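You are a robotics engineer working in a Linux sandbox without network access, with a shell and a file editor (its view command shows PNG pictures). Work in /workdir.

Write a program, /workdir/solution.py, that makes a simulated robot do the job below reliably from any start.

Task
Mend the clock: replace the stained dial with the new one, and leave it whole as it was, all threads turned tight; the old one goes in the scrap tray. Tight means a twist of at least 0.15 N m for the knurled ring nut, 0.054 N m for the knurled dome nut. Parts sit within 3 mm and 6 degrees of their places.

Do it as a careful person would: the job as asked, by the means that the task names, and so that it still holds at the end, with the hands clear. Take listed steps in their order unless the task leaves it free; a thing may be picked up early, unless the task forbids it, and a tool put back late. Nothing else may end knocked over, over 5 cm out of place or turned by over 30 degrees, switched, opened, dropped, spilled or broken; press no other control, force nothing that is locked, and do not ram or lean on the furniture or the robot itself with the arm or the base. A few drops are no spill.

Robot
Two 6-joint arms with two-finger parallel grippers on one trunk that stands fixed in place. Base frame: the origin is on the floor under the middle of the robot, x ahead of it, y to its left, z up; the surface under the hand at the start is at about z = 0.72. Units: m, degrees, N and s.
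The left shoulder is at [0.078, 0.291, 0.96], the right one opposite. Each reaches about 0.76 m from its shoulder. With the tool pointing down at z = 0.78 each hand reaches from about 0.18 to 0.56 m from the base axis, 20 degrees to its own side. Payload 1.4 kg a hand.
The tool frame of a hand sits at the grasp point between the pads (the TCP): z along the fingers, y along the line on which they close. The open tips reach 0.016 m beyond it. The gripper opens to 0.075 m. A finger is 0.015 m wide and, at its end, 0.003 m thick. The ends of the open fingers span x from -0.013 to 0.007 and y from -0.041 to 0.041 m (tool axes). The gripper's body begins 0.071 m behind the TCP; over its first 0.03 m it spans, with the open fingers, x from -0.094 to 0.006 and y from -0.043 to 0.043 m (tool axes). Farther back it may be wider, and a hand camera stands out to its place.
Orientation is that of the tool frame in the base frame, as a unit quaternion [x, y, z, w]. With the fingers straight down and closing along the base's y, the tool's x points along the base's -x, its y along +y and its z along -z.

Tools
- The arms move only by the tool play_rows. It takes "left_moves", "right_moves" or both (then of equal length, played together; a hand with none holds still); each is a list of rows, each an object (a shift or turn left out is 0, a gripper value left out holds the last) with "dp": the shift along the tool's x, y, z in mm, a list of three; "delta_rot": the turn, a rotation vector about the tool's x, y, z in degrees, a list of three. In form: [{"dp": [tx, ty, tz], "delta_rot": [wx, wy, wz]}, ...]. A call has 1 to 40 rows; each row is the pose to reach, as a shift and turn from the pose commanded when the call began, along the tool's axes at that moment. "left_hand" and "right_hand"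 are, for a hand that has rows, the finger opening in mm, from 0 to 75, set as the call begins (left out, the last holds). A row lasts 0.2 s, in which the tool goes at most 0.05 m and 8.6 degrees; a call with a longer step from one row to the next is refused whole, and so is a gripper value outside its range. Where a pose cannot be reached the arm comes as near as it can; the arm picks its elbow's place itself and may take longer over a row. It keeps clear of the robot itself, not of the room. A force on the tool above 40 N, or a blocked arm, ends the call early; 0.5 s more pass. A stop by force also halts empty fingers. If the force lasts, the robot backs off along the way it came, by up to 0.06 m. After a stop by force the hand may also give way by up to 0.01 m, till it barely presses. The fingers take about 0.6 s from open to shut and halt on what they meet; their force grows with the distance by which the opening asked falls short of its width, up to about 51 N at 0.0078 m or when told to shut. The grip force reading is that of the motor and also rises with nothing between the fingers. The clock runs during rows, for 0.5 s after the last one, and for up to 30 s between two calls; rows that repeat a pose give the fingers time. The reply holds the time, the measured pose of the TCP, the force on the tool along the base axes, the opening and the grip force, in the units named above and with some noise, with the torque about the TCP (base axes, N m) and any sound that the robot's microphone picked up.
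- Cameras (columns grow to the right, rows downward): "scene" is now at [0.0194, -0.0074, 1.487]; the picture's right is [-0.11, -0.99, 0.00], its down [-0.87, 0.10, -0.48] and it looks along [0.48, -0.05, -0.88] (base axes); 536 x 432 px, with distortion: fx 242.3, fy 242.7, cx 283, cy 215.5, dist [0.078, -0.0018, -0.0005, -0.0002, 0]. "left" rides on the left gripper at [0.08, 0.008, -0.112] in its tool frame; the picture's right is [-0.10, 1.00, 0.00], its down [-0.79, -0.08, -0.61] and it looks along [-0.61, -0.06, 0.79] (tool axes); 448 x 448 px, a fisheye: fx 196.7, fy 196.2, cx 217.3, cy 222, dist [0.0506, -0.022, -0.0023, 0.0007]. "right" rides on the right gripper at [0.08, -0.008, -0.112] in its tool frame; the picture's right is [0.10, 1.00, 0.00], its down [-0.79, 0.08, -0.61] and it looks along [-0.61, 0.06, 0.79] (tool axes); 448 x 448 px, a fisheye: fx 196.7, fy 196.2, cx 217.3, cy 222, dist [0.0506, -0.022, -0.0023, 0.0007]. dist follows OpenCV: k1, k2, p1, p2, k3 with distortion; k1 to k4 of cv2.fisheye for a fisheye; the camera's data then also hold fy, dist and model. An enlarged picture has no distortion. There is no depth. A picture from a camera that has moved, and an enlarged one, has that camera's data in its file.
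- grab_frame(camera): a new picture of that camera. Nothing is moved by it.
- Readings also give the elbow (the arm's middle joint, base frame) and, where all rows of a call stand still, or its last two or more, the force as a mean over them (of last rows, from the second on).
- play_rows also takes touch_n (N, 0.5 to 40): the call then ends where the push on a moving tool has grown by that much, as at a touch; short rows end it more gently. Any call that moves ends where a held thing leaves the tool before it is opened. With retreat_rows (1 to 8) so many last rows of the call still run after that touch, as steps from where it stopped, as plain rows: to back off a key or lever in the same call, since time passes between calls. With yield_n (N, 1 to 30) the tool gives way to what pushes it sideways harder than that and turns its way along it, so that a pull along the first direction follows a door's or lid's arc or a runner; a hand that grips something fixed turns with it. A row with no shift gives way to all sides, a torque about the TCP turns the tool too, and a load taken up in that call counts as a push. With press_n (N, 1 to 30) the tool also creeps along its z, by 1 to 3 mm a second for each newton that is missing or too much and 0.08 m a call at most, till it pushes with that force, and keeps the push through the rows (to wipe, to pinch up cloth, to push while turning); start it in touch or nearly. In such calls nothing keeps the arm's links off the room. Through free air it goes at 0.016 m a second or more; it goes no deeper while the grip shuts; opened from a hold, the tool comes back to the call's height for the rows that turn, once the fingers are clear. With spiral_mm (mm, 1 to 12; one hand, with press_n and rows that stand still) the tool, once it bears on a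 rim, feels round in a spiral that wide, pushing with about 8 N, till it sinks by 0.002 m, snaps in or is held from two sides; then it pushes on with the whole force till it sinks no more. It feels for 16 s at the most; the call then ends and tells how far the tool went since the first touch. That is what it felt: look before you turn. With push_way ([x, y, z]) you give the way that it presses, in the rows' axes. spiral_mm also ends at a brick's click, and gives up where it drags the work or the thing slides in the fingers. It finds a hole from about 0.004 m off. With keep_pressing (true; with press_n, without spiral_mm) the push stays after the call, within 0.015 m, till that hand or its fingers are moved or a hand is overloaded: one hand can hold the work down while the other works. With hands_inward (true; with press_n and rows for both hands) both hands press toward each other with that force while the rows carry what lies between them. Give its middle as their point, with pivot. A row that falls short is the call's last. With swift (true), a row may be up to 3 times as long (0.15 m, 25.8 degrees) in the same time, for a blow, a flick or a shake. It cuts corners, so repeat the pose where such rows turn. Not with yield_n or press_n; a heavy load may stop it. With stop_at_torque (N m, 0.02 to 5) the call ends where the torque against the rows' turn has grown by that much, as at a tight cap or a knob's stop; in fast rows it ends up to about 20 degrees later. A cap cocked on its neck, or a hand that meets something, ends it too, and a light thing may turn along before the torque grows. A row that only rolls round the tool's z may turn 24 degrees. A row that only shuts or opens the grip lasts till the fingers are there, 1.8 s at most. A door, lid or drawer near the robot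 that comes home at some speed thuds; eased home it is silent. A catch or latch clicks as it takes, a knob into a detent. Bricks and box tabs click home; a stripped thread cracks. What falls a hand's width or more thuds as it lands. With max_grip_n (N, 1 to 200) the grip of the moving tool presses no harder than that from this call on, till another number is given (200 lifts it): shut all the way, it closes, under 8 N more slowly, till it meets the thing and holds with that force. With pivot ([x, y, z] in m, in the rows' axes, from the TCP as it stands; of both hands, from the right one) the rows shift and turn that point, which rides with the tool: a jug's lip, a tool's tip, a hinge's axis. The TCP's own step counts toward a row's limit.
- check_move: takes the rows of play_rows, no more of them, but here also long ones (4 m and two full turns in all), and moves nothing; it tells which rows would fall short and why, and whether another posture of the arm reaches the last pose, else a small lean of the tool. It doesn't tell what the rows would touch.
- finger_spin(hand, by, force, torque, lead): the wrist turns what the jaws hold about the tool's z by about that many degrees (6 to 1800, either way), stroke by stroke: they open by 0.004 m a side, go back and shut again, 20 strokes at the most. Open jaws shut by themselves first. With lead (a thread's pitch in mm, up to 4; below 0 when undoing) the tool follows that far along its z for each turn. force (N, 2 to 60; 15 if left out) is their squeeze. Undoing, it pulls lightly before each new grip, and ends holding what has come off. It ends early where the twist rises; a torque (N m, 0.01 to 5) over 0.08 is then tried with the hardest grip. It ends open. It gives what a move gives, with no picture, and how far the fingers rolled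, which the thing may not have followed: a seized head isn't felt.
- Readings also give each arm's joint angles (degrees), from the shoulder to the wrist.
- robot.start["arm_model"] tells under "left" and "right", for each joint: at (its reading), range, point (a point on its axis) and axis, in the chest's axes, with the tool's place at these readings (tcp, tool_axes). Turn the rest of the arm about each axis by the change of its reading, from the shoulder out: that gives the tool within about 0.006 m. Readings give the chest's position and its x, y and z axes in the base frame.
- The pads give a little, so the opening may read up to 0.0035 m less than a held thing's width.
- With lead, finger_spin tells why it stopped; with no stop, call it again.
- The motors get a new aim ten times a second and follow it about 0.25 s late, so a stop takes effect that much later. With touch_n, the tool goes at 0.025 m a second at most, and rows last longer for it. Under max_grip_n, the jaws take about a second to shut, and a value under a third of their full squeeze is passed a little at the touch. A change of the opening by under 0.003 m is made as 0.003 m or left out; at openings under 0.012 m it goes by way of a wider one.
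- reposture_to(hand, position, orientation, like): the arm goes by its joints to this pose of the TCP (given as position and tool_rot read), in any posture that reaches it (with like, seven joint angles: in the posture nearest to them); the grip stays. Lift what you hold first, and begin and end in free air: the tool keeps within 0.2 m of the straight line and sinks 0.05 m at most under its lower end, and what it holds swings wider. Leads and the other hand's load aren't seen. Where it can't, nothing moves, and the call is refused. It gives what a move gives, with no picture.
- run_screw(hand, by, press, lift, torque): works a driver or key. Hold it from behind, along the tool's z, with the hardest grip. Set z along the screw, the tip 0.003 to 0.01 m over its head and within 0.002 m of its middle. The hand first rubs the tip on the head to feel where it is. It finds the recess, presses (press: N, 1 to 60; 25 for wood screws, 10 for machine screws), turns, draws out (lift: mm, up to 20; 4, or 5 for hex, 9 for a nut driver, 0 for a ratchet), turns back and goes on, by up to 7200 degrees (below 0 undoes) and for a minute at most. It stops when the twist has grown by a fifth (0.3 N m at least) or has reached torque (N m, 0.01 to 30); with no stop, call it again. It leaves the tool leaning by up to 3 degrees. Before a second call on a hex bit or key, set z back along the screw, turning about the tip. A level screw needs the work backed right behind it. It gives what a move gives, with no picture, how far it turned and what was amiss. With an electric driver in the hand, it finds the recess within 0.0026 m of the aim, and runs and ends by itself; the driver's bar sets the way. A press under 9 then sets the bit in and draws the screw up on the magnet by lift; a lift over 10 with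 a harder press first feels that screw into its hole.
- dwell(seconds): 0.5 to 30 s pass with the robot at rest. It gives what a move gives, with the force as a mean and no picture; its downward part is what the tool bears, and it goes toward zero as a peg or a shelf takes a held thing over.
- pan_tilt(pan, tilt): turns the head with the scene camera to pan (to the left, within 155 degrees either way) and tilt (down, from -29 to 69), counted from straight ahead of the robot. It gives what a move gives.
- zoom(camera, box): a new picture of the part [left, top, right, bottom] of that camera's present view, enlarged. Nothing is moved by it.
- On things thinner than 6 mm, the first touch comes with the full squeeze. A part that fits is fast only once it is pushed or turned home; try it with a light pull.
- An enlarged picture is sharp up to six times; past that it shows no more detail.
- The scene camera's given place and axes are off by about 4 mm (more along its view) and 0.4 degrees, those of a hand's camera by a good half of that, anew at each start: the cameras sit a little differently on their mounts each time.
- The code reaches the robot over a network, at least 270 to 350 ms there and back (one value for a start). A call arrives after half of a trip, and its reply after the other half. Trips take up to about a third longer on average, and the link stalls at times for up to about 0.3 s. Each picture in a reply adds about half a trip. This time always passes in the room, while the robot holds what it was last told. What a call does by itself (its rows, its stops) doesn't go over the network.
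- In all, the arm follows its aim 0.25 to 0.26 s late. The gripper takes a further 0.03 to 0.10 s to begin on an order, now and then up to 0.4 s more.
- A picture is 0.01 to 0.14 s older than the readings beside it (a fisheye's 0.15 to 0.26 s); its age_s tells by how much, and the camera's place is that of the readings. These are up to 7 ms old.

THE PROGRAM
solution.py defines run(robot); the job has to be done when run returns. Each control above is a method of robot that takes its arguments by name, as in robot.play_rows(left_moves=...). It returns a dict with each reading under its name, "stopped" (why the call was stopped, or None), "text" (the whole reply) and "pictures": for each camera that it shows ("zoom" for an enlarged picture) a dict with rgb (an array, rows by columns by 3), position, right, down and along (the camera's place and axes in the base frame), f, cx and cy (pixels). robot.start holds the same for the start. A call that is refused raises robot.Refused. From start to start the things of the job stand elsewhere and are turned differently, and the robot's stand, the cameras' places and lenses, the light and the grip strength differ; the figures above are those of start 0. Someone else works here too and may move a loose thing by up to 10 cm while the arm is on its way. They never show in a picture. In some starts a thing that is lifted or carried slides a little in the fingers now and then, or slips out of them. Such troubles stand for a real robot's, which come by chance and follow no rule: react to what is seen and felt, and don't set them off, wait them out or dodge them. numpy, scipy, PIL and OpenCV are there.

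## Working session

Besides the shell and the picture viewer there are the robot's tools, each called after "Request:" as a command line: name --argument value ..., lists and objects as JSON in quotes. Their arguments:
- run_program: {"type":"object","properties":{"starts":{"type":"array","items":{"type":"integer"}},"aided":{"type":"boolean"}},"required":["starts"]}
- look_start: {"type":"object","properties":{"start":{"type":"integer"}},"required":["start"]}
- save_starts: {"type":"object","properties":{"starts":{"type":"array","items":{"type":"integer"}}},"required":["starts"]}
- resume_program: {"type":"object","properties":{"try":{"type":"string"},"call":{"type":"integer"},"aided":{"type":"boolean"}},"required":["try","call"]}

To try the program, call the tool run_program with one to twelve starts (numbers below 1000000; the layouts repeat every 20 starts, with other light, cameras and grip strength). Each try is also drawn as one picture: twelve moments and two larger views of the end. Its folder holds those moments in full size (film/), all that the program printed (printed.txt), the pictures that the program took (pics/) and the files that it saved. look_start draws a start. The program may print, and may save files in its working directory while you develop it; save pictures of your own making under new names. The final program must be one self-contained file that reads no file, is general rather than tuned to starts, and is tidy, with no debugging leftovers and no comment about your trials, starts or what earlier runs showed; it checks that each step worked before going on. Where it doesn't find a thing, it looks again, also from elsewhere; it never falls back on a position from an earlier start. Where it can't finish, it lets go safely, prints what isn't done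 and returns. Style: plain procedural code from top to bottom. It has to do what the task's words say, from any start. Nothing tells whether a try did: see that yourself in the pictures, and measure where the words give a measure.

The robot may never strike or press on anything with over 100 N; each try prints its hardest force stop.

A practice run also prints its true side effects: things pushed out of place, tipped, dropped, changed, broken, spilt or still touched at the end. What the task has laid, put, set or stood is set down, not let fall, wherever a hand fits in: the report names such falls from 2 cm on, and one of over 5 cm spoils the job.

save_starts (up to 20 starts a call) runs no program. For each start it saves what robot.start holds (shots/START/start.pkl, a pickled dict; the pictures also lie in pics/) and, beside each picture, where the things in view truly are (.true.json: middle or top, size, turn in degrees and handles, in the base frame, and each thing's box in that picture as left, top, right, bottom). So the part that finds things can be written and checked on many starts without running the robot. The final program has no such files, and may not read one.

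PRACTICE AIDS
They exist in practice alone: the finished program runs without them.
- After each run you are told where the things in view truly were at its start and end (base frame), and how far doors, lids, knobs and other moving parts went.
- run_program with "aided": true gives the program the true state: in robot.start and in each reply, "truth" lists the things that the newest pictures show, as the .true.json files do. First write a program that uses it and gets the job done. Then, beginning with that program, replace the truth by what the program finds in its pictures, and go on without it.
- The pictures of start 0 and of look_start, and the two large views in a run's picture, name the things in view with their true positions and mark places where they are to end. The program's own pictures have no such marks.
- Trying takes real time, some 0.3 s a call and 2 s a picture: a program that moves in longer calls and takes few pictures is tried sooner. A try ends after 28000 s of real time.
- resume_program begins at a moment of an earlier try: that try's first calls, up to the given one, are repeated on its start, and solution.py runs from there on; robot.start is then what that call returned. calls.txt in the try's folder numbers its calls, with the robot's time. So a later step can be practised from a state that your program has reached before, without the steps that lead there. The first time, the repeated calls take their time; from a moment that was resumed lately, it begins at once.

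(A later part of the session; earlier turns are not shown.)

```bash
cd /workdir/dev; cat p2_vis.py
```

```text
# ---------------------------------------------------------------- pictures

def project(picture, points):
    """Pixels of points given in the camera's frame."""
    points = np.atleast_2d(points)
    model = picture.get("model")
    if model == "fisheye":
        radius = norm(points[:, :2], axis=1) + 1e-12
        angle = np.arctan2(radius, points[:, 2])
        flat = points[:, :2] * (angle * np.polyval([*picture["dist"][::-1], 1], angle ** 2) / radius)[:, None]
    else:
        flat = points[:, :2] / np.maximum(points[:, 2:], 1e-3)
    if model == "radial":
        k1, k2, p1, p2, k3 = picture["dist"]
        u, v = flat.T
        r2 = u * u + v * v
        gain = np.polyval([k3, k2, k1, 1], r2)
        flat = np.c_[u * gain + 2 * p1 * u * v + p2 * (r2 + 2 * u * u),
                     v * gain + p1 * (r2 + 2 * v * v) + 2 * p2 * u * v]
    return flat * [picture["f"], picture.get("fy", picture["f"])] + [picture["cx"], picture["cy"]]


def sample(picture, pose, points, image=None):
    """The picture's values at a grid of points, given in a frame whose pose in the camera is known."""
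    pixels = project(picture, apply(pose, points.reshape(-1, 3))).astype(np.float32)
    pixels = np.clip(pixels, -9, 9999).reshape(points.shape[:-1] + (2,))
    return cv2.remap(picture["rgb"] if image is None else image, pixels[..., 0], pixels[..., 1],
                     cv2.INTER_CUBIC, borderMode=cv2.BORDER_REPLICATE)


def grid(half, cell, z=0.0):
    """A square of points around the origin, x to the right and y up."""
    count = int(round(half / cell))
    steps = np.arange(-count, count + 1) * cell
    x, y = np.meshgrid(steps, -steps)
    return np.dstack([x, y, np.full_like(x, z)])


def ring(radius, z=0.0, count=24):
    angle = np.arange(count) * 2 * np.pi / count
    return np.c_[radius * np.cos(angle), radius * np.sin(angle), np.full(count, z)]


def zoom(camera, points):
    """An enlarged picture that holds these points of the camera's frame, or None if they are out of view."""
    whole = S.lenses[camera]
    size = np.array(whole["rgb"].shape[1::-1])
    pixels = project(whole, points)
    middle = (pixels.min(0) + pixels.max(0)) / 2
    half = np.maximum(np.ptp(pixels, axis=0) / 2, size / 16)
    low, high = np.maximum(middle - half, 0), np.minimum(middle + half, size)
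    if (high - low).min() < 20:
        return None
    try:
        return call("zoom", camera=camera, box=[int(round(v)) for v in (*low, *high)])["pictures"]["zoom"]
    except S.robot.Refused:
        return None


# ---------------------------------------------------------------- the dial's pose from its print
# A dial's frame lies in the middle of its face, with y toward the 12 and z out of the face.

def ink(grey, size):
    """How much darker than their surroundings thin marks are."""
    grey = grey.astype(np.float32)
    ground = cv2.morphologyEx(grey, cv2.MORPH_CLOSE, cv2.getStructuringElement(cv2.MORPH_ELLIPSE, (size, size)))
    return (ground - grey) / (ground + 20)


def draw_face():
    """Ticks, numerals and pin hole, at 0.5 mm a pixel."""
    face = np.zeros((1001, 1001), np.uint8)
    for minute in range(60):
        out = np.array([np.sin(minute * np.pi / 30), -np.cos(minute * np.pi / 30)])
        inner, width = (418, 7.5) if minute % 5 == 0 else (440, 2.5)
        side = np.array([out[1], -out[0]]) * width
        corners = 500 + np.array([out * inner + side, out * 470 + side, out * 470 - side, out * inner - side])
        cv2.fillConvexPoly(face, np.round(corners).astype(np.int32), 255)
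        numeral = str(minute // 5 or 12) if minute % 5 == 0 else ""
        for i, digit in enumerate(numeral):
            x, y = 500 + out * 341 + [(i - (len(numeral) - 1) / 2) * 60 - 33, 36]
            cv2.putText(face, digit, (int(x), int(y)), cv2.FONT_HERSHEY_SIMPLEX, 3.3, 255, 13)
    cv2.circle(face, (500, 720), 32, 160, -1)
    return cv2.resize(face, (201, 201), interpolation=cv2.INTER_AREA).astype(np.float32) / 255


FACE = draw_face()


def match_face(picture, pose, span, yaws, scales):
    """Search the print around a guess of the dial's pose in the camera; gives the best pose and its score."""
    cell = 0.5 * MM
    red = cv2.GaussianBlur(picture["rgb"][..., 0], (0, 0), max(0.3, 0.4 * cell * picture["f"] / norm(pose[:3, 3])))
    view = cv2.GaussianBlur(ink(sample(picture, pose, grid(0.05 + span, cell), red), 9), (0, 0), 1.6)
    face = cv2.GaussianBlur(FACE, (0, 0), 1.6)
    radius = norm(grid(0.05, cell), axis=2)
    best = (-1.0, 0, 1, (0, 0))
    for scale in scales:
        mask = ((radius > 0.017 * scale) & (radius < 0.0485 * scale)).astype(np.float32)
        spread = cv2.matchTemplate(view * view, mask, cv2.TM_CCORR)
        spread -= cv2.matchTemplate(view, mask, cv2.TM_CCORR) ** 2 / mask.sum()
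        spread = np.sqrt(np.maximum(spread, 0) + 0.5)
        for yaw in yaws:
            pattern = cv2.warpAffine(face, cv2.getRotationMatrix2D((100, 100), float(yaw), scale), (201, 201))
            pattern = (pattern - (pattern * mask).sum() / mask.sum()) * mask
            _, score, _, at = cv2.minMaxLoc(cv2.matchTemplate(view, pattern / norm(pattern), cv2.TM_CCORR) / spread)
            best = max(best, (score, yaw, scale, at))
    score, yaw, scale, at = best
    middle = (view.shape[0] - 201) / 2
    pose = pose @ level((at[0] - middle) * cell, (middle - at[1]) * cell, 0, yaw)
    pose[:3, 3] /= scale
    return pose, score


def peak(scores):
    """Height of the highest inner peak and its offset from the middle, to a fraction of a cell."""
    _, top, _, (x, y) = cv2.minMaxLoc(scores)
    if not (0 < x < scores.shape[1] - 1 and 0 < y < scores.shape[0] - 1):
        return 0.0, 0.0, 0.0
    dx, dy = (0.5 * (a - c) / (a - 2 * b + c - 1e-9) for a, b, c in (scores[y, x - 1:x + 2], scores[y - 1:y + 2, x]))
    return top, x + dx - (scores.shape[1] - 1) / 2, y + dy - (scores.shape[0] - 1) / 2


def fit_ticks(picture, guess, stiffness=3.0):
    """Refine a dial's pose in the camera on its ticks; gives the pose and how many ticks agree with it."""
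    middle, cell, minute = 44.5 * MM, 0.15 * MM, np.pi / 30
    blur = 1.414 * max(0.25 * MM, 0.8 * norm(guess[:3, 3]) / picture["f"])

    def bar(at, low, high):
        return 0.5 * (erf((at - low * MM) / blur) - erf((at - high * MM) / blur))

    along, across = np.arange(-75, 76) * minute / 30 * middle, middle + np.arange(-26, 27) * cell
    group = np.outer(bar(across, 41.8, 47), bar(along, -0.75, 0.75))
    for k in (-2, -1, 1, 2):
        group += np.outer(bar(across, 44, 47), bar(along - k * minute * middle, -0.25, 0.25))
    group = group.astype(np.float32)
    angles, radii = np.arange(-120, 1921) * minute / 30, middle + np.arange(-46, 47) * cell
    band = np.dstack([np.outer(radii, np.sin(angles)), np.outer(radii, np.cos(angles)), np.zeros((93, 2041))])
    red, pose = picture["rgb"][..., 0].astype(np.float32), guess
    for wide, high, single, tolerance in ((20, 18, False, 1.5), (14, 10, False, 0.7), (7, 6, True, 0.3), (5, 5, True, 0.3)):
        strip = ink(cv2.GaussianBlur(sample(picture, pose, band, red), (0, 0), 1.0), 21)
        model, seen, weight = [], [], []
        for k in range(1, 60) if single else range(5, 60, 5):
            pattern = group if not single else group[:, 62:89] if k % 5 == 0 else group[:, 92:119]
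            column, reach = (k + 4) * 30, pattern.shape[1] // 2 + wide
            window = strip[20 - high:73 + high, column - reach:column + reach + 1]
            score, dx, dy = peak(cv2.matchTemplate(window, pattern, cv2.TM_CCOEFF_NORMED))
            if score > (0.72 if single else 0.5):
                angle, radius = (k + dx / 30) * minute, middle + dy * cell
                model.append([middle * np.sin(k * minute), middle * np.cos(k * minute), 0])
                seen.append([radius * np.sin(angle), radius * np.cos(angle), 0])
                weight.append([1.0 if k % 5 == 0 else 0.6])
        if len(model) < 4:
            return guess, 0
        pixels = project(picture, apply(pose, seen))

        def residuals(six):
            trial = pose @ twist(six)
            return np.r_[((project(picture, apply(trial, model)) - pixels) * weight).ravel(),
                         miss(trial, guess)[3:] * stiffness]

        fit = least_squares(residuals, np.zeros(6), loss="cauchy", f_scale=tolerance, x_scale=[20, 20, 20, 1, 1, 1])
        pose = pose @ twist(fit.x)
    return pose, int((norm(fit.fun[:-3].reshape(-1, 2), axis=1) < 0.6).sum())


def track_dial(picture, guess, span):
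    wide = span > 10 * MM
    pose, score = match_face(picture, guess, span, range(-9, 10, 3) if wide else (-3, 0, 3),
                             (0.94, 0.97, 1, 1.03, 1.06) if wide else (0.98, 1, 1.02))
    return fit_ticks(picture, pose) if score > 0.3 else (guess, 0)


def see_dial(arm, dial, span=8 * MM):
    """Pose of a dial in the frame of the finger ends, as the hand's camera sees it near the expected place."""
    for reach in (span, 35 * MM):
        guess = inv(where(arm) @ arm.eye) @ dial
        picture = zoom(arm.name, apply(guess, ring(48 * MM + 0.7 * reach)))
        if picture is not None:
            pose, ticks = track_dial(picture, guess, reach)
            if ticks >= 15:
                return arm.eye @ pose
    return None


def trust(arm, pose):
    """Take this as the true pose of the finger ends."""
    q = inverse(arm, pose, arm.q + arm.error)
    if q is not None:
        arm.error = q - arm.q


def look(arm, dial, span=8 * MM):
    """Correct the arm's reckoning on a dial that should be about this near to where it is expected."""
    seen = see_dial(arm, dial, span)
    if seen is None:
        raise Trouble("the dial is out of sight")
    say('   look n%d' % S.n, (inv(dial) @ where(arm) @ seen)[:3, 3] / MM, np.degrees(rotvec(inv(dial) @ where(arm) @ seen)))
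    if norm(miss(dial, where(arm) @ seen)[:2]) > span + 8 * MM:
        raise Trouble("the dial has been moved")
    trust(arm, dial @ inv(seen))


def find_finger_end(arm, picture, side):
    """Where the inner front corner of an open finger's end appears in the plane of the ends, or None."""
    cell, half = 0.1 * MM, 18 * MM
    corner = np.array([6 * MM, side * arm.gap / 2, 0])
    points = grid(half, cell)[..., [1, 0, 2]] * [1, side, 1]       # front at the top, inner face at the left
    light = np.log(sample(picture, inv(arm.eye) @ shift(*corner), points).max(axis=2) + np.float32(10))
    light = cv2.GaussianBlur(light, (0, 0), 1.5)
    darker_x, darker_y = (np.clip(-cv2.Sobel(light, cv2.CV_32F, *axis), -0.5, 0.5) for axis in ((1, 0), (0, 1)))
    slope = 0.305 + (arm.gap / 2 + 3 * MM - side * arm.eye[1, 3]) / (73 * MM)
    edges = [(darker_x, [(row, 0) for row in range(12, 80, 2)]),
             (darker_y, [(0, column) for column in range(14, 27, 2)]),
             ((darker_y * slope - darker_x) / np.hypot(1, slope),
              [(row, int(round(28 + row * slope))) for row in range(10, 60, 2)])]
    inner, front, outer = (np.mean([image[100 + r:261 + r, 100 + c:261 + c] for r, c in spots], axis=0)
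                           for image, spots in edges)
    score, dx, dy = peak(np.cbrt(np.maximum(inner, 0) * np.maximum(front, 0) * np.maximum(cv2.dilate(outer, np.ones((5, 5))), 0)))
    return corner + [-dy * cell, side * dx * cell, 0] if score > 0.12 else None


def see_finger_end(arm, side):
    picture = zoom(arm.name, apply(inv(arm.eye) @ shift(3 * MM, side * arm.gap / 2), ring(12 * MM)))
    return None if picture is None else find_finger_end(arm, picture, side)


def calibrate_eye(arm):
    """Find where the hand's camera truly sits, from the ends of the wide open fingers."""
    corners = [see_finger_end(arm, side) for side in (1, -1)]
    if corners[0] is None or corners[1] is None:
        return False
    scale = norm(corners[0] - corners[1]) / arm.gap
    camera = arm.eye[:3, 3]
    front = camera + (np.mean(corners, axis=0) - camera) / scale
    correction = [6 * MM, 0, 0] - front
    if norm(correction) > 18 * MM:
        return False
    arm.eye = shift(*correction) @ arm.eye
    return True


# ---------------------------------------------------------------- nuts and hands from their outlines
# A part's frame lies in the middle of its underside, with z up and y along a hand's blade.

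def make_part(name, seat, rims, bore, blade=(), lead=0.0, tight=0.0):
    """Sizes in mm: rims are (radius, height) from the bottom up, a blade is (half width, length) from the hub out."""
    edge = [(side * x, y, 1.0) for side in (1, -1) for x, y in blade[::side]]
    return SimpleNamespace(name=name, seat=seat * MM, rims=np.array(rims) * MM, bore=bore * MM, edge=np.array(edge) * MM,
                           width=2 * rims[0][0] * MM, height=rims[-1][1] * MM, blade=blade[-1][1] * MM if blade else 0.0,
                           lead=lead * MM, tight=tight, spot=None, pose=None, handled=False, threaded=None)


def make_parts():
    """The loose parts in the order in which they come off."""
    return [make_part("dome nut", 25, [(6.9, 0), (6.9, 7.5), (4.1, 12)], 0, lead=0.7, tight=0.054),
            make_part("minute hand", 17, [(6.3, 0), (6.3, 8)], 2.7, [(2.2, 0), (3.4, 32), (0, 45)]),
            make_part("hour hand", 8, [(7.7, 0), (7.7, 8)], 3.9, [(2.8, 0), (4.6, 22), (0, 31)]),
            make_part("ring nut", 0, [(12, 0), (12, 7)], 5.6, lead=1.0, tight=0.15)]


def goldness(rgb):
    return (np.minimum(rgb[..., 0], rgb[..., 1]) - rgb[..., 2]) / (rgb.mean(axis=-1) + 20)


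def tone(part, rgb):
    """A picture in which the part is brighter than what lies around it."""
    rgb = rgb.astype(np.float32)
    if part.blade:
        return -np.log(rgb.max(axis=-1) + 12)
    return np.log((rgb[..., 0] + 12) / (rgb[..., 2] + 12))


def slopes(image, blur):
    image = cv2.GaussianBlur(image, (0, 0), blur)
    return np.dstack([cv2.Sobel(image, cv2.CV_32F, *axis) for axis in ((1, 0), (0, 1))]) * np.float32(blur * 0.313)


def outline(part, eye, yaw, cell):
    """The part's shadow on the plane of its underside, as a lamp in the eye's place would cast it."""
    half = int(round((max(part.blade, part.width / 2 + part.height) + 3 * MM) / cell))

    def cast(points):
        flat = eye[:2] + (points[:, :2] - eye[:2]) * eye[2] / (eye[2] - points[:, 2:])
        return np.round((flat * [1, -1] / cell + half) * 16).astype(np.int32)

    def filled(corners):
        return cv2.fillPoly(np.zeros((2 * half + 1, 2 * half + 1), np.uint8), [corners], 255, cv2.LINE_AA, 4)

    mask = filled(cv2.convexHull(cast(np.vstack([ring(*rim, 40) for rim in part.rims]))))
    if part.blade:
        mask = np.maximum(mask, filled(cast(apply(turn(z=yaw), part.edge))))
    if part.bore:
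        mask = np.minimum(mask, 255 - np.minimum(*(filled(cast(ring(part.bore, z, 40))) for z in (0, part.height))))
    return mask.astype(np.float32) / 255


def match_part(picture, part, pose, span, yaws, cell):
    """Search a part's outline around a guess of its pose in the camera; gives the best pose and a score up to 1."""
    blur = max(1.3, 0.8 * norm(pose[:3, 3]) / picture["f"] / cell)
    patterns = [slopes(outline(part, inv(pose)[:3, 3], yaw, cell), blur) for yaw in yaws]
    half = (len(patterns[0]) // 2 + round(span / cell)) * cell
    edges = slopes(tone(part, sample(picture, pose, grid(half, cell))), blur)
    edges /= norm(edges, axis=2, keepdims=True) + 0.2
    found = [peak(cv2.matchTemplate(edges, pattern, cv2.TM_CCORR) / norm(pattern, axis=2).sum()) for pattern in patterns]
    best = int(np.argmax([score for score, _, _ in found]))
    score, dx, dy = found[best]
    return pose @ level(dx * cell, -dy * cell, 0, yaws[best]), score


def fit_part(picture, part, pose, span, swing):
    """Find a part within this distance and so many degrees of a guess, first roughly and then finely."""
    pose, _ = match_part(picture, part, pose, span, np.arange(-swing, swing + 1, 3) if part.blade else [0], 0.6 * MM)
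    return match_part(picture, part, pose, 2 * MM, np.arange(-3, 3.1, 0.5) if part.blade else [0], 0.2 * MM)


def likeness(picture, part, pose, span):
    """For each mm around a pose in the camera: how well the part's shape explains what stands out, and at which yaw."""
    yaws, maps = range(0, 360, 6) if part.blade else [0], []
    shapes = [outline(part, inv(pose)[:3, 3], yaw, MM) for yaw in yaws]
    rgb = cv2.blur(sample(picture, pose, grid(span + len(shapes[0]) // 2 * MM, MM / 2)), (2, 2))[::2, ::2].copy()
    odd = np.log((rgb + np.float32(12)) / (cv2.medianBlur(rgb, 45) + np.float32(12)))
    odd = np.clip(3 * (-odd.max(axis=2) if part.blade else odd[..., 0] - np.minimum(odd[..., 2], 0)), 0, 1)
    for shape in shapes:
        near = cv2.dilate(np.float32(shape > 0), cv2.getStructuringElement(cv2.MORPH_ELLIPSE, (11, 11)))
        if part.blade:
            cv2.circle(near, (len(near) // 2,) * 2, int(part.bore / MM) + 1, 0, -1)
        shape = (shape - (shape * near).sum() / near.sum()) * near
        a, aa, ab = (cv2.matchTemplate(image, pattern, cv2.TM_CCORR)
                     for image, pattern in ((odd, near), (odd ** 2, near), (odd, shape / norm(shape))))
        maps.append(ab / np.sqrt(np.maximum(aa - a * a / near.sum(), 0) + 0.02 * near.sum()))
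    return np.max(maps, axis=0), np.take(yaws, np.argmax(maps, axis=0))


def see_part(arm, part, pose, span, swing, least):
    """Pose of a part in the frame of the finger ends, as the hand's camera sees it near the expected pose, or None."""
    guess = inv(where(arm) @ arm.eye) @ pose
    around = [ring(part.width / 2 + span + 4 * MM, z) + (0, y, 0) for z, y in ((0, 0), (part.height, 0), (0, part.blade))]
    picture = zoom(arm.name, apply(guess, np.vstack(around)))
    if picture is None:
        return None
    found, score = fit_part(picture, part, guess, span, swing)
    say('   see', part.name, 'n%d %.2f' % (S.n, score), (inv(guess) @ found)[:2, 3] / MM, '%.1f' % heading(inv(guess) @ found), 'like 0')
    return arm.eye @ found if score > least else None


# ---------------------------------------------------------------- the bare case from the veins of its onyx

VEINED = 66 * MM              # half the side of the case's flat top


def veins(picture, top, half):
    """The orange veins as seen from above at 1 mm a pixel; top is the pose of the case's top in the camera."""
    rgb = cv2.blur(sample(picture, top, grid(half, MM / 3)).astype(np.float32), (3, 3))[::3, ::3] + 12
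    return np.log(rgb[..., 0] / rgb[..., 1])


def match_veins(picture, top, dial, span):
    """Search the learnt veins in the strip that shows beside a held dial; gives a score and the top's pose."""
    points, eye = apply(inv(dial) @ top, grid(VEINED + span, MM)), inv(dial)[:3, 3]
    free = (points[..., :2] @ eye[:2] > 0).astype(np.float32)
    for z in (-PLATE, 9 * MM):
        crossing = eye + (points - eye) * (z - eye[2]) / (points[..., 2:] - eye[2])
        free *= np.abs(crossing[..., :2]).max(axis=2) > 58 * MM
    known = (norm(grid(VEINED, MM), axis=2) > 12 * MM).astype(np.float32)
    view, learnt = veins(picture, top, VEINED + span) * free, S.veins * known
    count, a, aa, b, bb, ab = (cv2.matchTemplate(image, pattern, cv2.TM_CCORR) for image, pattern in (
        (free, known), (view, known), (view ** 2, known), (free, learnt), (free, learnt ** 2), (view, learnt)))
    count = np.maximum(count, 1)
    spread = np.maximum(aa - a * a / count, 0) * np.maximum(bb - b * b / count, 0)
    score, dx, dy = peak((ab - a * b / count) / np.sqrt(spread + 6))
    return score, top @ shift(dx * MM, -dy * MM)


def look_past_dial(arm, span):
    """Correct the reckoning of an arm that holds a dial over the bare case; tells whether the case was seen."""
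    true_top = S.clock @ shift(z=-PLATE)
    top, dial = inv(where(arm) @ arm.eye) @ true_top, inv(arm.eye) @ arm.held
    picture = zoom(arm.name, apply(top, ring(0.1)))
    if picture is None:
        return False
    for reach, rise, swing in ((span, 5 * MM, 1.5), (5 * MM, 1.5 * MM, 0.5)):
        score, top = max((match_veins(picture, top @ level(0, 0, i * rise, j * swing), dial, reach)
                          for i in range(-2, 3) for j in range(-2, 3)), key=lambda found: found[0])
    say('   veins n%d %.2f' % (S.n, score), (inv(true_top) @ where(arm) @ arm.eye @ top)[:3, 3] / MM, '%.1f' % heading(inv(true_top) @ where(arm) @ arm.eye @ top))
    if score > 0.6:
        trust(arm, true_top @ inv(arm.eye @ top))
    return score > 0.6
```

```bash
cd /workdir/dev; cat p3_scene.py p4_work.py
```

```text
# ---------------------------------------------------------------- the table as the head sees it

AREA = level(0.42, 0, 0, -90)       # middle of the part of the table that the hands can reach
CELL = 2.5 * MM


def take_overview():
    S.overview = call("grab_frame", camera="scene")["pictures"]["scene"]
    S.head = camera_pose(S.overview)


def top_view(height):
    """The overview as seen from straight above at this height, and the base's x, y, z of each pixel."""
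    points = apply(AREA, grid(0.55, CELL, height)[80:-90])
    return sample(S.overview, inv(S.head), points).astype(np.float32), points


def find_rims(height):
    """Poses at which a square gold rim seems to lie at this height, the likeliest first."""
    view, points = top_view(height)
    gold = cv2.GaussianBlur(goldness(view), (0, 0), 0.8)
    yaws, square, scores = np.arange(0, 90, 6), grid(0.075, CELL), []
    for yaw in yaws:
        total = 0
        for side in range(4):
            x, y, _ = np.moveaxis(apply(turn(z=-yaw - 90 * side), square), 2, 0)
            rim, inside = (np.exp(-((y - at) / CELL) ** 2) * (np.abs(x) < 0.042) for at in (0.053, 0.043))
            contrast = cv2.filter2D(gold, -1, rim / rim.sum() - inside / inside.sum())
            total = total + np.sqrt(np.clip(contrast, 0, 0.3))
        scores.append(total)
    best, which, poses = np.max(scores, axis=0), np.argmax(scores, axis=0), []
    for _ in range(8):
        _, score, _, (column, row) = cv2.minMaxLoc(best)
        if score > 0.6:
            poses.append(level(*points[row, column], yaws[which[row, column]] - 90))
        cv2.circle(best, (column, row), int(0.07 / CELL), 0, -1)
    return poses


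def confirm_dial(guess, height):
    """Read the print of a supposed dial in an enlarged picture; gives its pose if its face lies at this height."""
    pose = inv(S.head) @ level(*guess[:2, 3], height, heading(guess))
    picture = zoom("scene", apply(pose, ring(75 * MM)))
    if picture is None:
        return None
    yaws = [quarter + off for quarter in (0, 90, 180, 270) for off in (-4, 0, 4)]
    pose, score = match_face(picture, pose, 16 * MM, yaws, (0.98, 1.02))
    pose, ticks = fit_ticks(picture, pose, 100.0) if score > 0.3 else (pose, 0)
    pose = S.head @ pose
    if ticks < 10 or abs(pose[2, 3] - height) > 15 * MM:
        return None
    ray = pose[:3, 3] - S.head[:3, 3]
    return level(*(S.head[:3, 3] + ray * (height - S.head[2, 3]) / ray[2]), heading(pose))


def redness(rgb):
    return (rgb[..., 0] - np.maximum(rgb[..., 1], rgb[..., 2])) / (rgb[..., 0] + 20)


def find_dial(height, avoid=()):
    """A dial whose face lies at this height, away from the given poses."""
    for guess in find_rims(height + 8 * MM):
        if all(norm(guess[:2, 3] - pose[:2, 3]) > 0.08 for pose in avoid):
            dial = confirm_dial(guess, height)
            if dial is not None:
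                return dial
    return None


def find_tray():
    view, points = top_view(TABLE + 16 * MM)
    red = cv2.morphologyEx((redness(view) > 0.45).astype(np.uint8), cv2.MORPH_OPEN, np.ones((3, 3)))
    for outline in cv2.findContours(red, cv2.RETR_EXTERNAL, cv2.CHAIN_APPROX_NONE)[0]:
        (column, row), sides, angle = cv2.minAreaRect(outline)
        if all(0.15 < side * CELL < 0.21 for side in sides) and cv2.contourArea(outline) > 0.8 * np.prod(sides):
            return level(*points[int(row), int(column), :2], TABLE + 4 * MM, -angle)
    return None


def on_case(point):
    return np.abs(apply(inv(S.clock), point)[:2]).max() < 70 * MM


def find_loose_dial(other):
    """A dial on the table, in the tray or on the case that is not the one at the other pose."""
    dial = find_dial(TABLE + PLATE, [other, S.clock])
    return dial if dial is not None else find_dial(MOUNTED, [other])


def behind(points, z):
    """Where the head's lines of sight to these points pass a height over the clock's face, in the clock's frame."""
    rays = points - S.head[:3, 3]
    return apply(inv(S.clock), S.head[:3, 3] + rays * (MOUNTED + z - S.head[2, 3]) / rays[..., 2:])[..., :2]


def find_part(part):
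    """A part that lies on the clock beside the shaft, or on the table around the clock."""
    tiles = [(S.clock, 62 * MM)]
    tiles += [(raised(S.clock @ shift(x, y), TABLE), 105 * MM) for x in (-0.2, 0, 0.2) for y in (-0.145, 0.055)]
    best = (0.76, None)
    for tile, span in tiles:
        picture = zoom("scene", apply(inv(S.head) @ tile, ring(span + part.blade + 20 * MM)))
        if picture is None:
            continue
        scores, yaws = likeness(picture, part, inv(S.head) @ tile, span)
        points = apply(tile, grid(span, MM))
        for z in (0, 25 * MM):
            scores[norm(behind(points, z), axis=2) < 11 * MM] = 0
        if tile is not S.clock:
            scores[np.abs(behind(points, 0)).max(axis=2) < 62 * MM] = 0
        at = np.unravel_index(scores.argmax(), scores.shape)
        say('   tile', part.name, 'n%d %.2f' % (S.n, scores[at]), points[at].round(3))
        if scores[at] > best[0]:
            best = (scores[at], level(*points[at], heading(tile) + yaws[at]))
    return best[1]


def turn_head(pan, tilt):
    if norm(np.subtract(S.reply["head pan, tilt"], (pan, tilt))) > 1:
        call("pan_tilt", pan=pan, tilt=tilt)
        S.overview = None
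    if S.overview is None:
        take_overview()


def scan(finder):
    """Run a finder on overviews, with the head turned several ways, until it gives something; else None."""
    for pan, tilt in ((0, 60), (18, 55), (-18, 55), (0, 68), (0, 48)):
        turn_head(pan, tilt)
        found = finder()
        if found is not None:
            return found
    return None


def search(what, finder):
    found = scan(finder)
    if found is None:
        raise Trouble("the %s is nowhere to be seen" % what)
    return found


def find_clock():
    S.clock = search("clock", lambda: find_dial(MOUNTED))
    S.gaze = S.reply["head pan, tilt"]


def learn_veins():
    """Picture the bare case from where the head last measured the clock."""
    turn_head(*S.gaze)
    top = inv(S.head) @ S.clock @ shift(z=-PLATE)
    picture = zoom("scene", apply(top, ring(0.1)))
    if picture is None:
        raise Trouble("the case is out of sight")
    S.veins = veins(picture, top, VEINED)


def clearance(lifted=None):
    """For each pixel of the top view: how far the nearest thing or table edge is, and where the pixel lies."""
    view, points = top_view(TABLE)
    view = cv2.GaussianBlur(view, (0, 0), 1.0) + 10
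    light = view.mean(axis=2)
    tint = view / light[..., None]
    near = np.abs(norm(points[..., :2] - S.clock[:2, 3], axis=2) - 0.14) < 0.03
    bare = norm(tint - np.median(tint[near], axis=0), axis=2) < 0.12
    bare &= np.abs(np.log(light / np.median(light[near]))) < 0.45
    for pose, half in ((S.dial, 0.07), (S.clock, 0.08), (S.tray, 0.09)):
        under = np.abs(apply(inv(pose), points)[..., :2]).max(axis=2) < half
        bare[under] = pose is lifted and pose is S.dial
    return cv2.distanceTransform(np.pad(bare, 1).astype(np.uint8), cv2.DIST_L2, 5)[1:-1, 1:-1] * CELL, points


# ---------------------------------------------------------------- reaching, carrying and letting go
# Heights are counted from the face of the dial on the clock.

DEPTH = 2 * MM                # the finger ends stay this far over a gripped part's underside
SHAFT = 31 * MM               # height of the shaft's tip
ABOVE = 50 * MM               # a height at which the finger ends clear everything on the clock
CARRY = MOUNTED + SHAFT + 14 * MM       # base z at which a thing is carried clear of the shaft


def hold(pose, z, yaw=0.0, pitch=None):
    """Pose of finger ends that straddle the axis of a frame; at yaw 0 the camera is on its -y side."""
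    return pose @ level(0, 0, z, 90 + yaw) @ DOWN @ turn(y=-(S.pitch if pitch is None else pitch))


def height(arm):
    return where(arm)[2, 3] - MOUNTED


def choose_arm():
    """The arm, lean of the tool and range of yaw that turn things on the shaft best."""
    arms = sorted(S.arms.values(), key=lambda arm: norm(arm.points[0][:2] - S.clock[:2, 3]))
    for pitch in (0, 4, 8, 12):
        for arm in arms:
            span = [0, 0]
            for end, step in ((0, -6), (1, 6)):
                while abs(span[end]) < 220 and posture(arm, hold(S.clock, ABOVE, span[end] + step, pitch)) is not None:
                    span[end] += step
            if span[1] - span[0] > 180 and span[0] < -12 and span[1] > 12:
                S.arm, S.pitch, S.span = arm, pitch, (span[0] + 6, span[1] - 6)
                return
    raise Trouble("neither hand reaches the clock")


def crowding(goal):
    """How badly a hand at this pose crowds the case, the tray, the parts on the table and what stands behind."""
    points = apply(goal, BULK)
    over = points[:, 2] - TABLE
    boxes = [(S.clock @ shift(y=-6 * MM), 76 * MM, SLAB + 2 * MM), (S.clock, 15 * MM, 75 * MM)]
    boxes += [(part.pose, 12 * MM + part.blade, part.height + 4 * MM) for part in S.parts
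              if part.pose is not None and norm(part.pose[:2, 3] - goal[:2, 3]) > 5 * MM]
    boxes += [(S.tray, 85 * MM, 30 * MM)] if norm(goal[:2, 3] - S.tray[:2, 3]) > 0.08 else []
    cost = 0.0
    for pose, half, top in boxes:
        room = np.abs(apply(inv(pose), points)[:, :2]).max(axis=1) - half
        cost += (np.clip(1 - room / (12 * MM), 0, 3) * (over < top)).max() * 2
    behind = apply(inv(S.clock), points)[:, 1] - 0.4 * over - 0.11
    return cost + max(behind.max(), 0) / 0.04 + 5 * (over[BULK[:, 2] < 0] < 12 * MM).any()


def choose_spot(part, *grips):
    """A bare place near the clock for a part, within reach of the working arm and of each further (arm, grip)."""
    room, points = clearance()
    for other in S.parts:
        for y in (0, other.blade) if other is not part and other.spot is not None else ():
            taken = norm(points - apply(other.spot, (0, y, 0)), axis=2) - (0 if y else other.width / 2)
            room = np.minimum(room, np.maximum(taken - 0.004, 0))
    local = apply(inv(S.clock), points)
    cost = 0.3 * norm(local[..., :2], axis=2) + 0.15 * norm(points[..., :2] - S.arm.points[0][:2], axis=2)
    cost += (local[..., 1] > 0.05) + 0.3 * np.maximum(0.28 - points[..., 0], 0) - np.minimum(room, 0.05)
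    for index in np.argsort(cost, axis=None)[:6000:15]:
        for yaw in (0, 45, -45, 90, -90) if room.flat[index] > 0.028 else ():
            spot = level(*points.reshape(-1, 3)[index], heading(S.clock) + yaw)
            tip = norm(points - apply(spot, (0, part.blade, 0)), axis=2).argmin()
            if room.flat[tip] > 0.018 and crowding(hold(spot, 0)) < 0.1 and all(
                    posture(arm, spot @ shift(0, y, z) @ grip) is not None
                    for arm, grip in ((S.arm, hold(np.eye(4), 0)), *grips) for y, z in ((-0.012, 0), (0.012, 0.09))):
                part.spot = spot
                return
    raise Trouble("there is no room to lay the %s down" % part.name)


def home(arm, goal, dial=None, side=2 * MM, up=1.2 * MM):
    """Hop onto a pose from above until the finger ends are on it; with a dial, as measured on that dial."""
    for attempt in range(10):
        error = miss(goal, where(arm))
        if attempt or norm(error[:2]) > side or abs(error[2]) > up:
            move(arm, shift(z=7 * MM) @ goal, goal, step=4 * MM)
            learn_sag(arm, 0.4)
        if dial is not None:
            look(arm, dial)
        error = miss(goal, where(arm))
        leeway = 1 + 0.15 * attempt
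        if norm(error[:2]) < side * leeway and abs(error[2]) < up * leeway:
            return
    raise Trouble("the %s hand does not get to its place" % arm.name)


def rise(arm):
    """Get clear of everything: with a load straight up, else back along the fingers."""
    pose = where(arm)
    if arm.held is not None:
        back = (0, 0, max(CARRY - (pose @ arm.held)[2, 3], 0))
    else:
        back = pose[:3, 2] / pose[2, 2] * max(CARRY - pose[2, 3], 0)
    if back[2] > 3 * MM:
        move(arm, shift(*back) @ pose, step=9 * MM)


def land(arm, goal):
    """Sink to a pose, and on if need be, until something bears the hand; then ease off to a light touch."""
    for depth in range(3, 110, 4):
        before = where(arm)[2, 3]
        move(arm, shift(z=-depth * MM) @ goal, step=3 * MM)
        if where(arm)[2, 3] > before - 1.6 * MM or S.reply[arm.name + "_force"][2] > 8:
            break
    dbg('land', depth, arm=arm)
    press(arm, 2)


def release(arm, room):
    fingers(arm, arm.gap + room)
    arm.held = None


def set_down(arm, place):
    """Carry the held thing to a level place and leave it there."""
    goal = place @ inv(arm.held)
    rise(arm)
    travel(arm, shift(z=CARRY - place[2, 3]) @ goal, pace=0.7, load=arm.held)
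    move(arm, shift(z=16 * MM) @ goal, step=15 * MM)
    land(arm, goal)
    dbg('down', arm=arm)
    release(arm, 14 * MM)
    move(arm, shift(z=26 * MM) @ goal, step=6 * MM)


def let_go(arm):
    """Lay a carried thing down, or ease off whatever else the fingers grip, and get clear."""
    if arm.held is not None and gripping(arm):
        with suppress(Trouble):
            set_down(arm, arm.refuge)
    if gripping(arm):
        with suppress(Trouble):
            land(arm, where(arm))
    arm.want = arm.q.copy()
    release(arm, 10 * MM)
    rise(arm)


# ---------------------------------------------------------------- taking the parts off

def swing(arm, heights, yaws, wait=0, end=(), **options):
    """Turn the fingers about the shaft between two yaws while their height changes, after so many rows of waiting."""
    count = int(abs(yaws[1] - yaws[0]) / 14) + 1
    goals = [hold(S.clock, np.interp(share, np.linspace(0, 1, len(heights)), heights), np.interp(share, (0, 1), yaws))
             for share in np.arange(1, count + 1) / count]
    return play(arm, [arm.want] * wait + line(arm, goals + list(end), spin=15), swift=True, **options)


def holding(arm, part):
    return abs(arm.gap - part.width + 1.2 * MM) < 2.2 * MM


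def grip_part(arm, part, newtons):
    fingers(arm, 0, 6, max_grip_n=newtons)
    if not holding(arm, part):
        raise Trouble("the %s is not between the fingers" % part.name)


def come_over(yaw=0.0, gap=None):
    """Bring the working hand over the shaft and correct its reckoning there."""
    arm = S.arm
    if S.reckoning is not None:
        arm.error = S.reckoning.copy()
    travel(arm, hold(S.clock, ABOVE + 10 * MM, yaw), gap)
    look(arm, S.clock, 12 * MM if S.reckoning is not None else 30 * MM)
    S.reckoning = arm.error.copy()


def loosen(arm, part, wide):
    """Break a nut loose with the hardest grip and a slow turn."""
    z, first = part.seat + DEPTH, S.span[0]
    for _ in range(5):
        home(arm, hold(S.clock, z, first), S.clock, side=1.2 * MM, up=1 * MM)
        grip_part(arm, part, 200)
        move(arm, hold(S.clock, z, first + 45), spin=3)
        free = holding(arm, part) and twisting(arm) < 0.11
        dbg('loosen', part.name)
        swing(arm, (z + 6 * MM,), (first + 45, first), wait=3, gap=wide)
        if free:
            return
    raise Trouble("the %s does not loosen" % part.name)


def pull_up(arm):
    """The force with which the hand pulls upward."""
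    return -S.reply[arm.name + "_force"][2]


def threaded(arm):
    """Whether a light pull fails to lift the nut in the fingers."""
    start = where(arm)
    for lift in range(8, 21, 3):
        move(arm, shift(z=lift * MM) @ start, step=4 * MM)
        gain = (where(arm)[2, 3] - start[2, 3]) / MM
        dbg('tug', lift, gain, S.what)
        if gain > 4 and pull_up(arm) < 8:
            return False
        if pull_up(arm) > 4.5 + gain:
            break
    return True


def unscrew(part):
    """Undo a nut stroke by stroke until it comes up with the fingers."""
    arm, (first, last) = S.arm, S.span
    wide, z = part.width + 8 * MM, part.seat + DEPTH
    come_over(first)
    move(arm, hold(S.clock, ABOVE - 5 * MM, first), gap=wide)
    look(arm, S.clock)
    loosen(arm, part, wide)
    for stroke in range(30):
        home(arm, hold(S.clock, z, first), S.clock if stroke % 3 == 0 else None, up=1.5 * MM)
        swing(arm, (z, z + 5 * MM), (first, last), wait=5, gap=0, max_grip_n=30)
        dbg('turned', stroke, part.name)
        if not holding(arm, part):
            raise Trouble("the %s is not between the fingers" % part.name)
        if not threaded(arm):
            return
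        z = min(z + part.lead * (last - first) / 360, part.seat + DEPTH + 6 * part.lead)
        swing(arm, (z + 6 * MM,), (last, first), wait=3, end=[hold(S.clock, z + up * MM, first) for up in (3, 0)], gap=wide)
        learn_sag(arm, 0.4)
    raise Trouble("the %s does not come off" % part.name)


def tug(part, limit):
    """Pull on a clock hand, harder by steps up to this force; tells whether it has come free."""
    arm, z = S.arm, part.seat + DEPTH
    come_over(gap=part.width + 10 * MM)
    move(arm, hold(S.clock, ABOVE - 10 * MM))
    look(arm, S.clock)
    home(arm, hold(S.clock, z), S.clock)
    grip_part(arm, part, 200)
    before = height(arm)
    for lift in range(8, 80, 4):
        move(arm, hold(S.clock, z + lift * MM), step=3 * MM)
        dbg('pull', lift, before / MM, 'case')
        if height(arm) > before + 5 * MM and pull_up(arm) < 8:
            return True
        if height(arm) > before + 5 * MM or pull_up(arm) > limit:
            break
    move(arm, hold(S.clock, z), step=4 * MM)
    release(arm, 10 * MM)
    rise(arm)
    return False


def hold_down(arm):
    """Press the shut fingers on the dial beside the shaft, leaning away from it."""
    side = 0 if arm.name == "left" else 180
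    goal = hold(S.clock @ turn(z=side) @ shift(-31 * MM) @ turn(y=-45), 0, side, 0)
    make_way(arm)
    travel(arm, shift(z=70 * MM) @ goal, gap=0)
    look(arm, S.clock, 30 * MM)
    move(arm, shift(z=25 * MM) @ goal)
    look(arm, S.clock)
    home(arm, shift(z=8 * MM) @ goal, S.clock, up=3 * MM)
    land(arm, goal)
    press(arm, 22)
    dbg('holder', 'case', arm=arm)


def pull(part):
    """Pull a clock hand off; if it sits tighter than the clock is heavy, the other hand holds the clock down."""
    if tug(part, 9.5):
        return
    helper = next(arm for arm in S.arms.values() if arm is not S.arm)
    hold_down(helper)
    free = tug(part, 32)
    dbg('holder', 'case', arm=helper)
    move(helper, where(helper), step=3 * MM)
    rise(helper)
    rest(helper)
    if not free:
        raise Trouble("the %s does not come off" % part.name)


def spot_part(arm, part, span, swing):
    """Measure where a part lies, near where it is thought to."""
    guess, part.pose = part.pose, None
    seen = see_part(arm, part, guess, span, swing, 0.22 + 4.5 * span)
    if seen is None:
        raise Trouble("the %s is not where it was" % part.name)
    found = where(arm) @ seen
    part.pose = level(*found[:2, 3], guess[2, 3], heading(found))


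def park(arm, part):
    set_down(arm, part.spot)
    part.pose = part.spot
    spot_part(arm, part, 15 * MM, 21)
    dbg('parked', part.name, arm=arm)
    rise(arm)


def take_off(part):
    """Get a part onto the table: from the shaft, or from wherever it has fallen."""
    if part.handled:
        stand_back()
        part.pose = scan(lambda: find_part(part))
    part.handled = True
    if part.pose is None:
        make_way(S.arm)
        (unscrew if part.lead else pull)(part)
        S.arm.held, S.arm.refuge = inv(hold(np.eye(4), DEPTH)), part.spot
        park(S.arm, part)
    elif on_case(part.pose[:3, 3]):
        shift_part(part)
```

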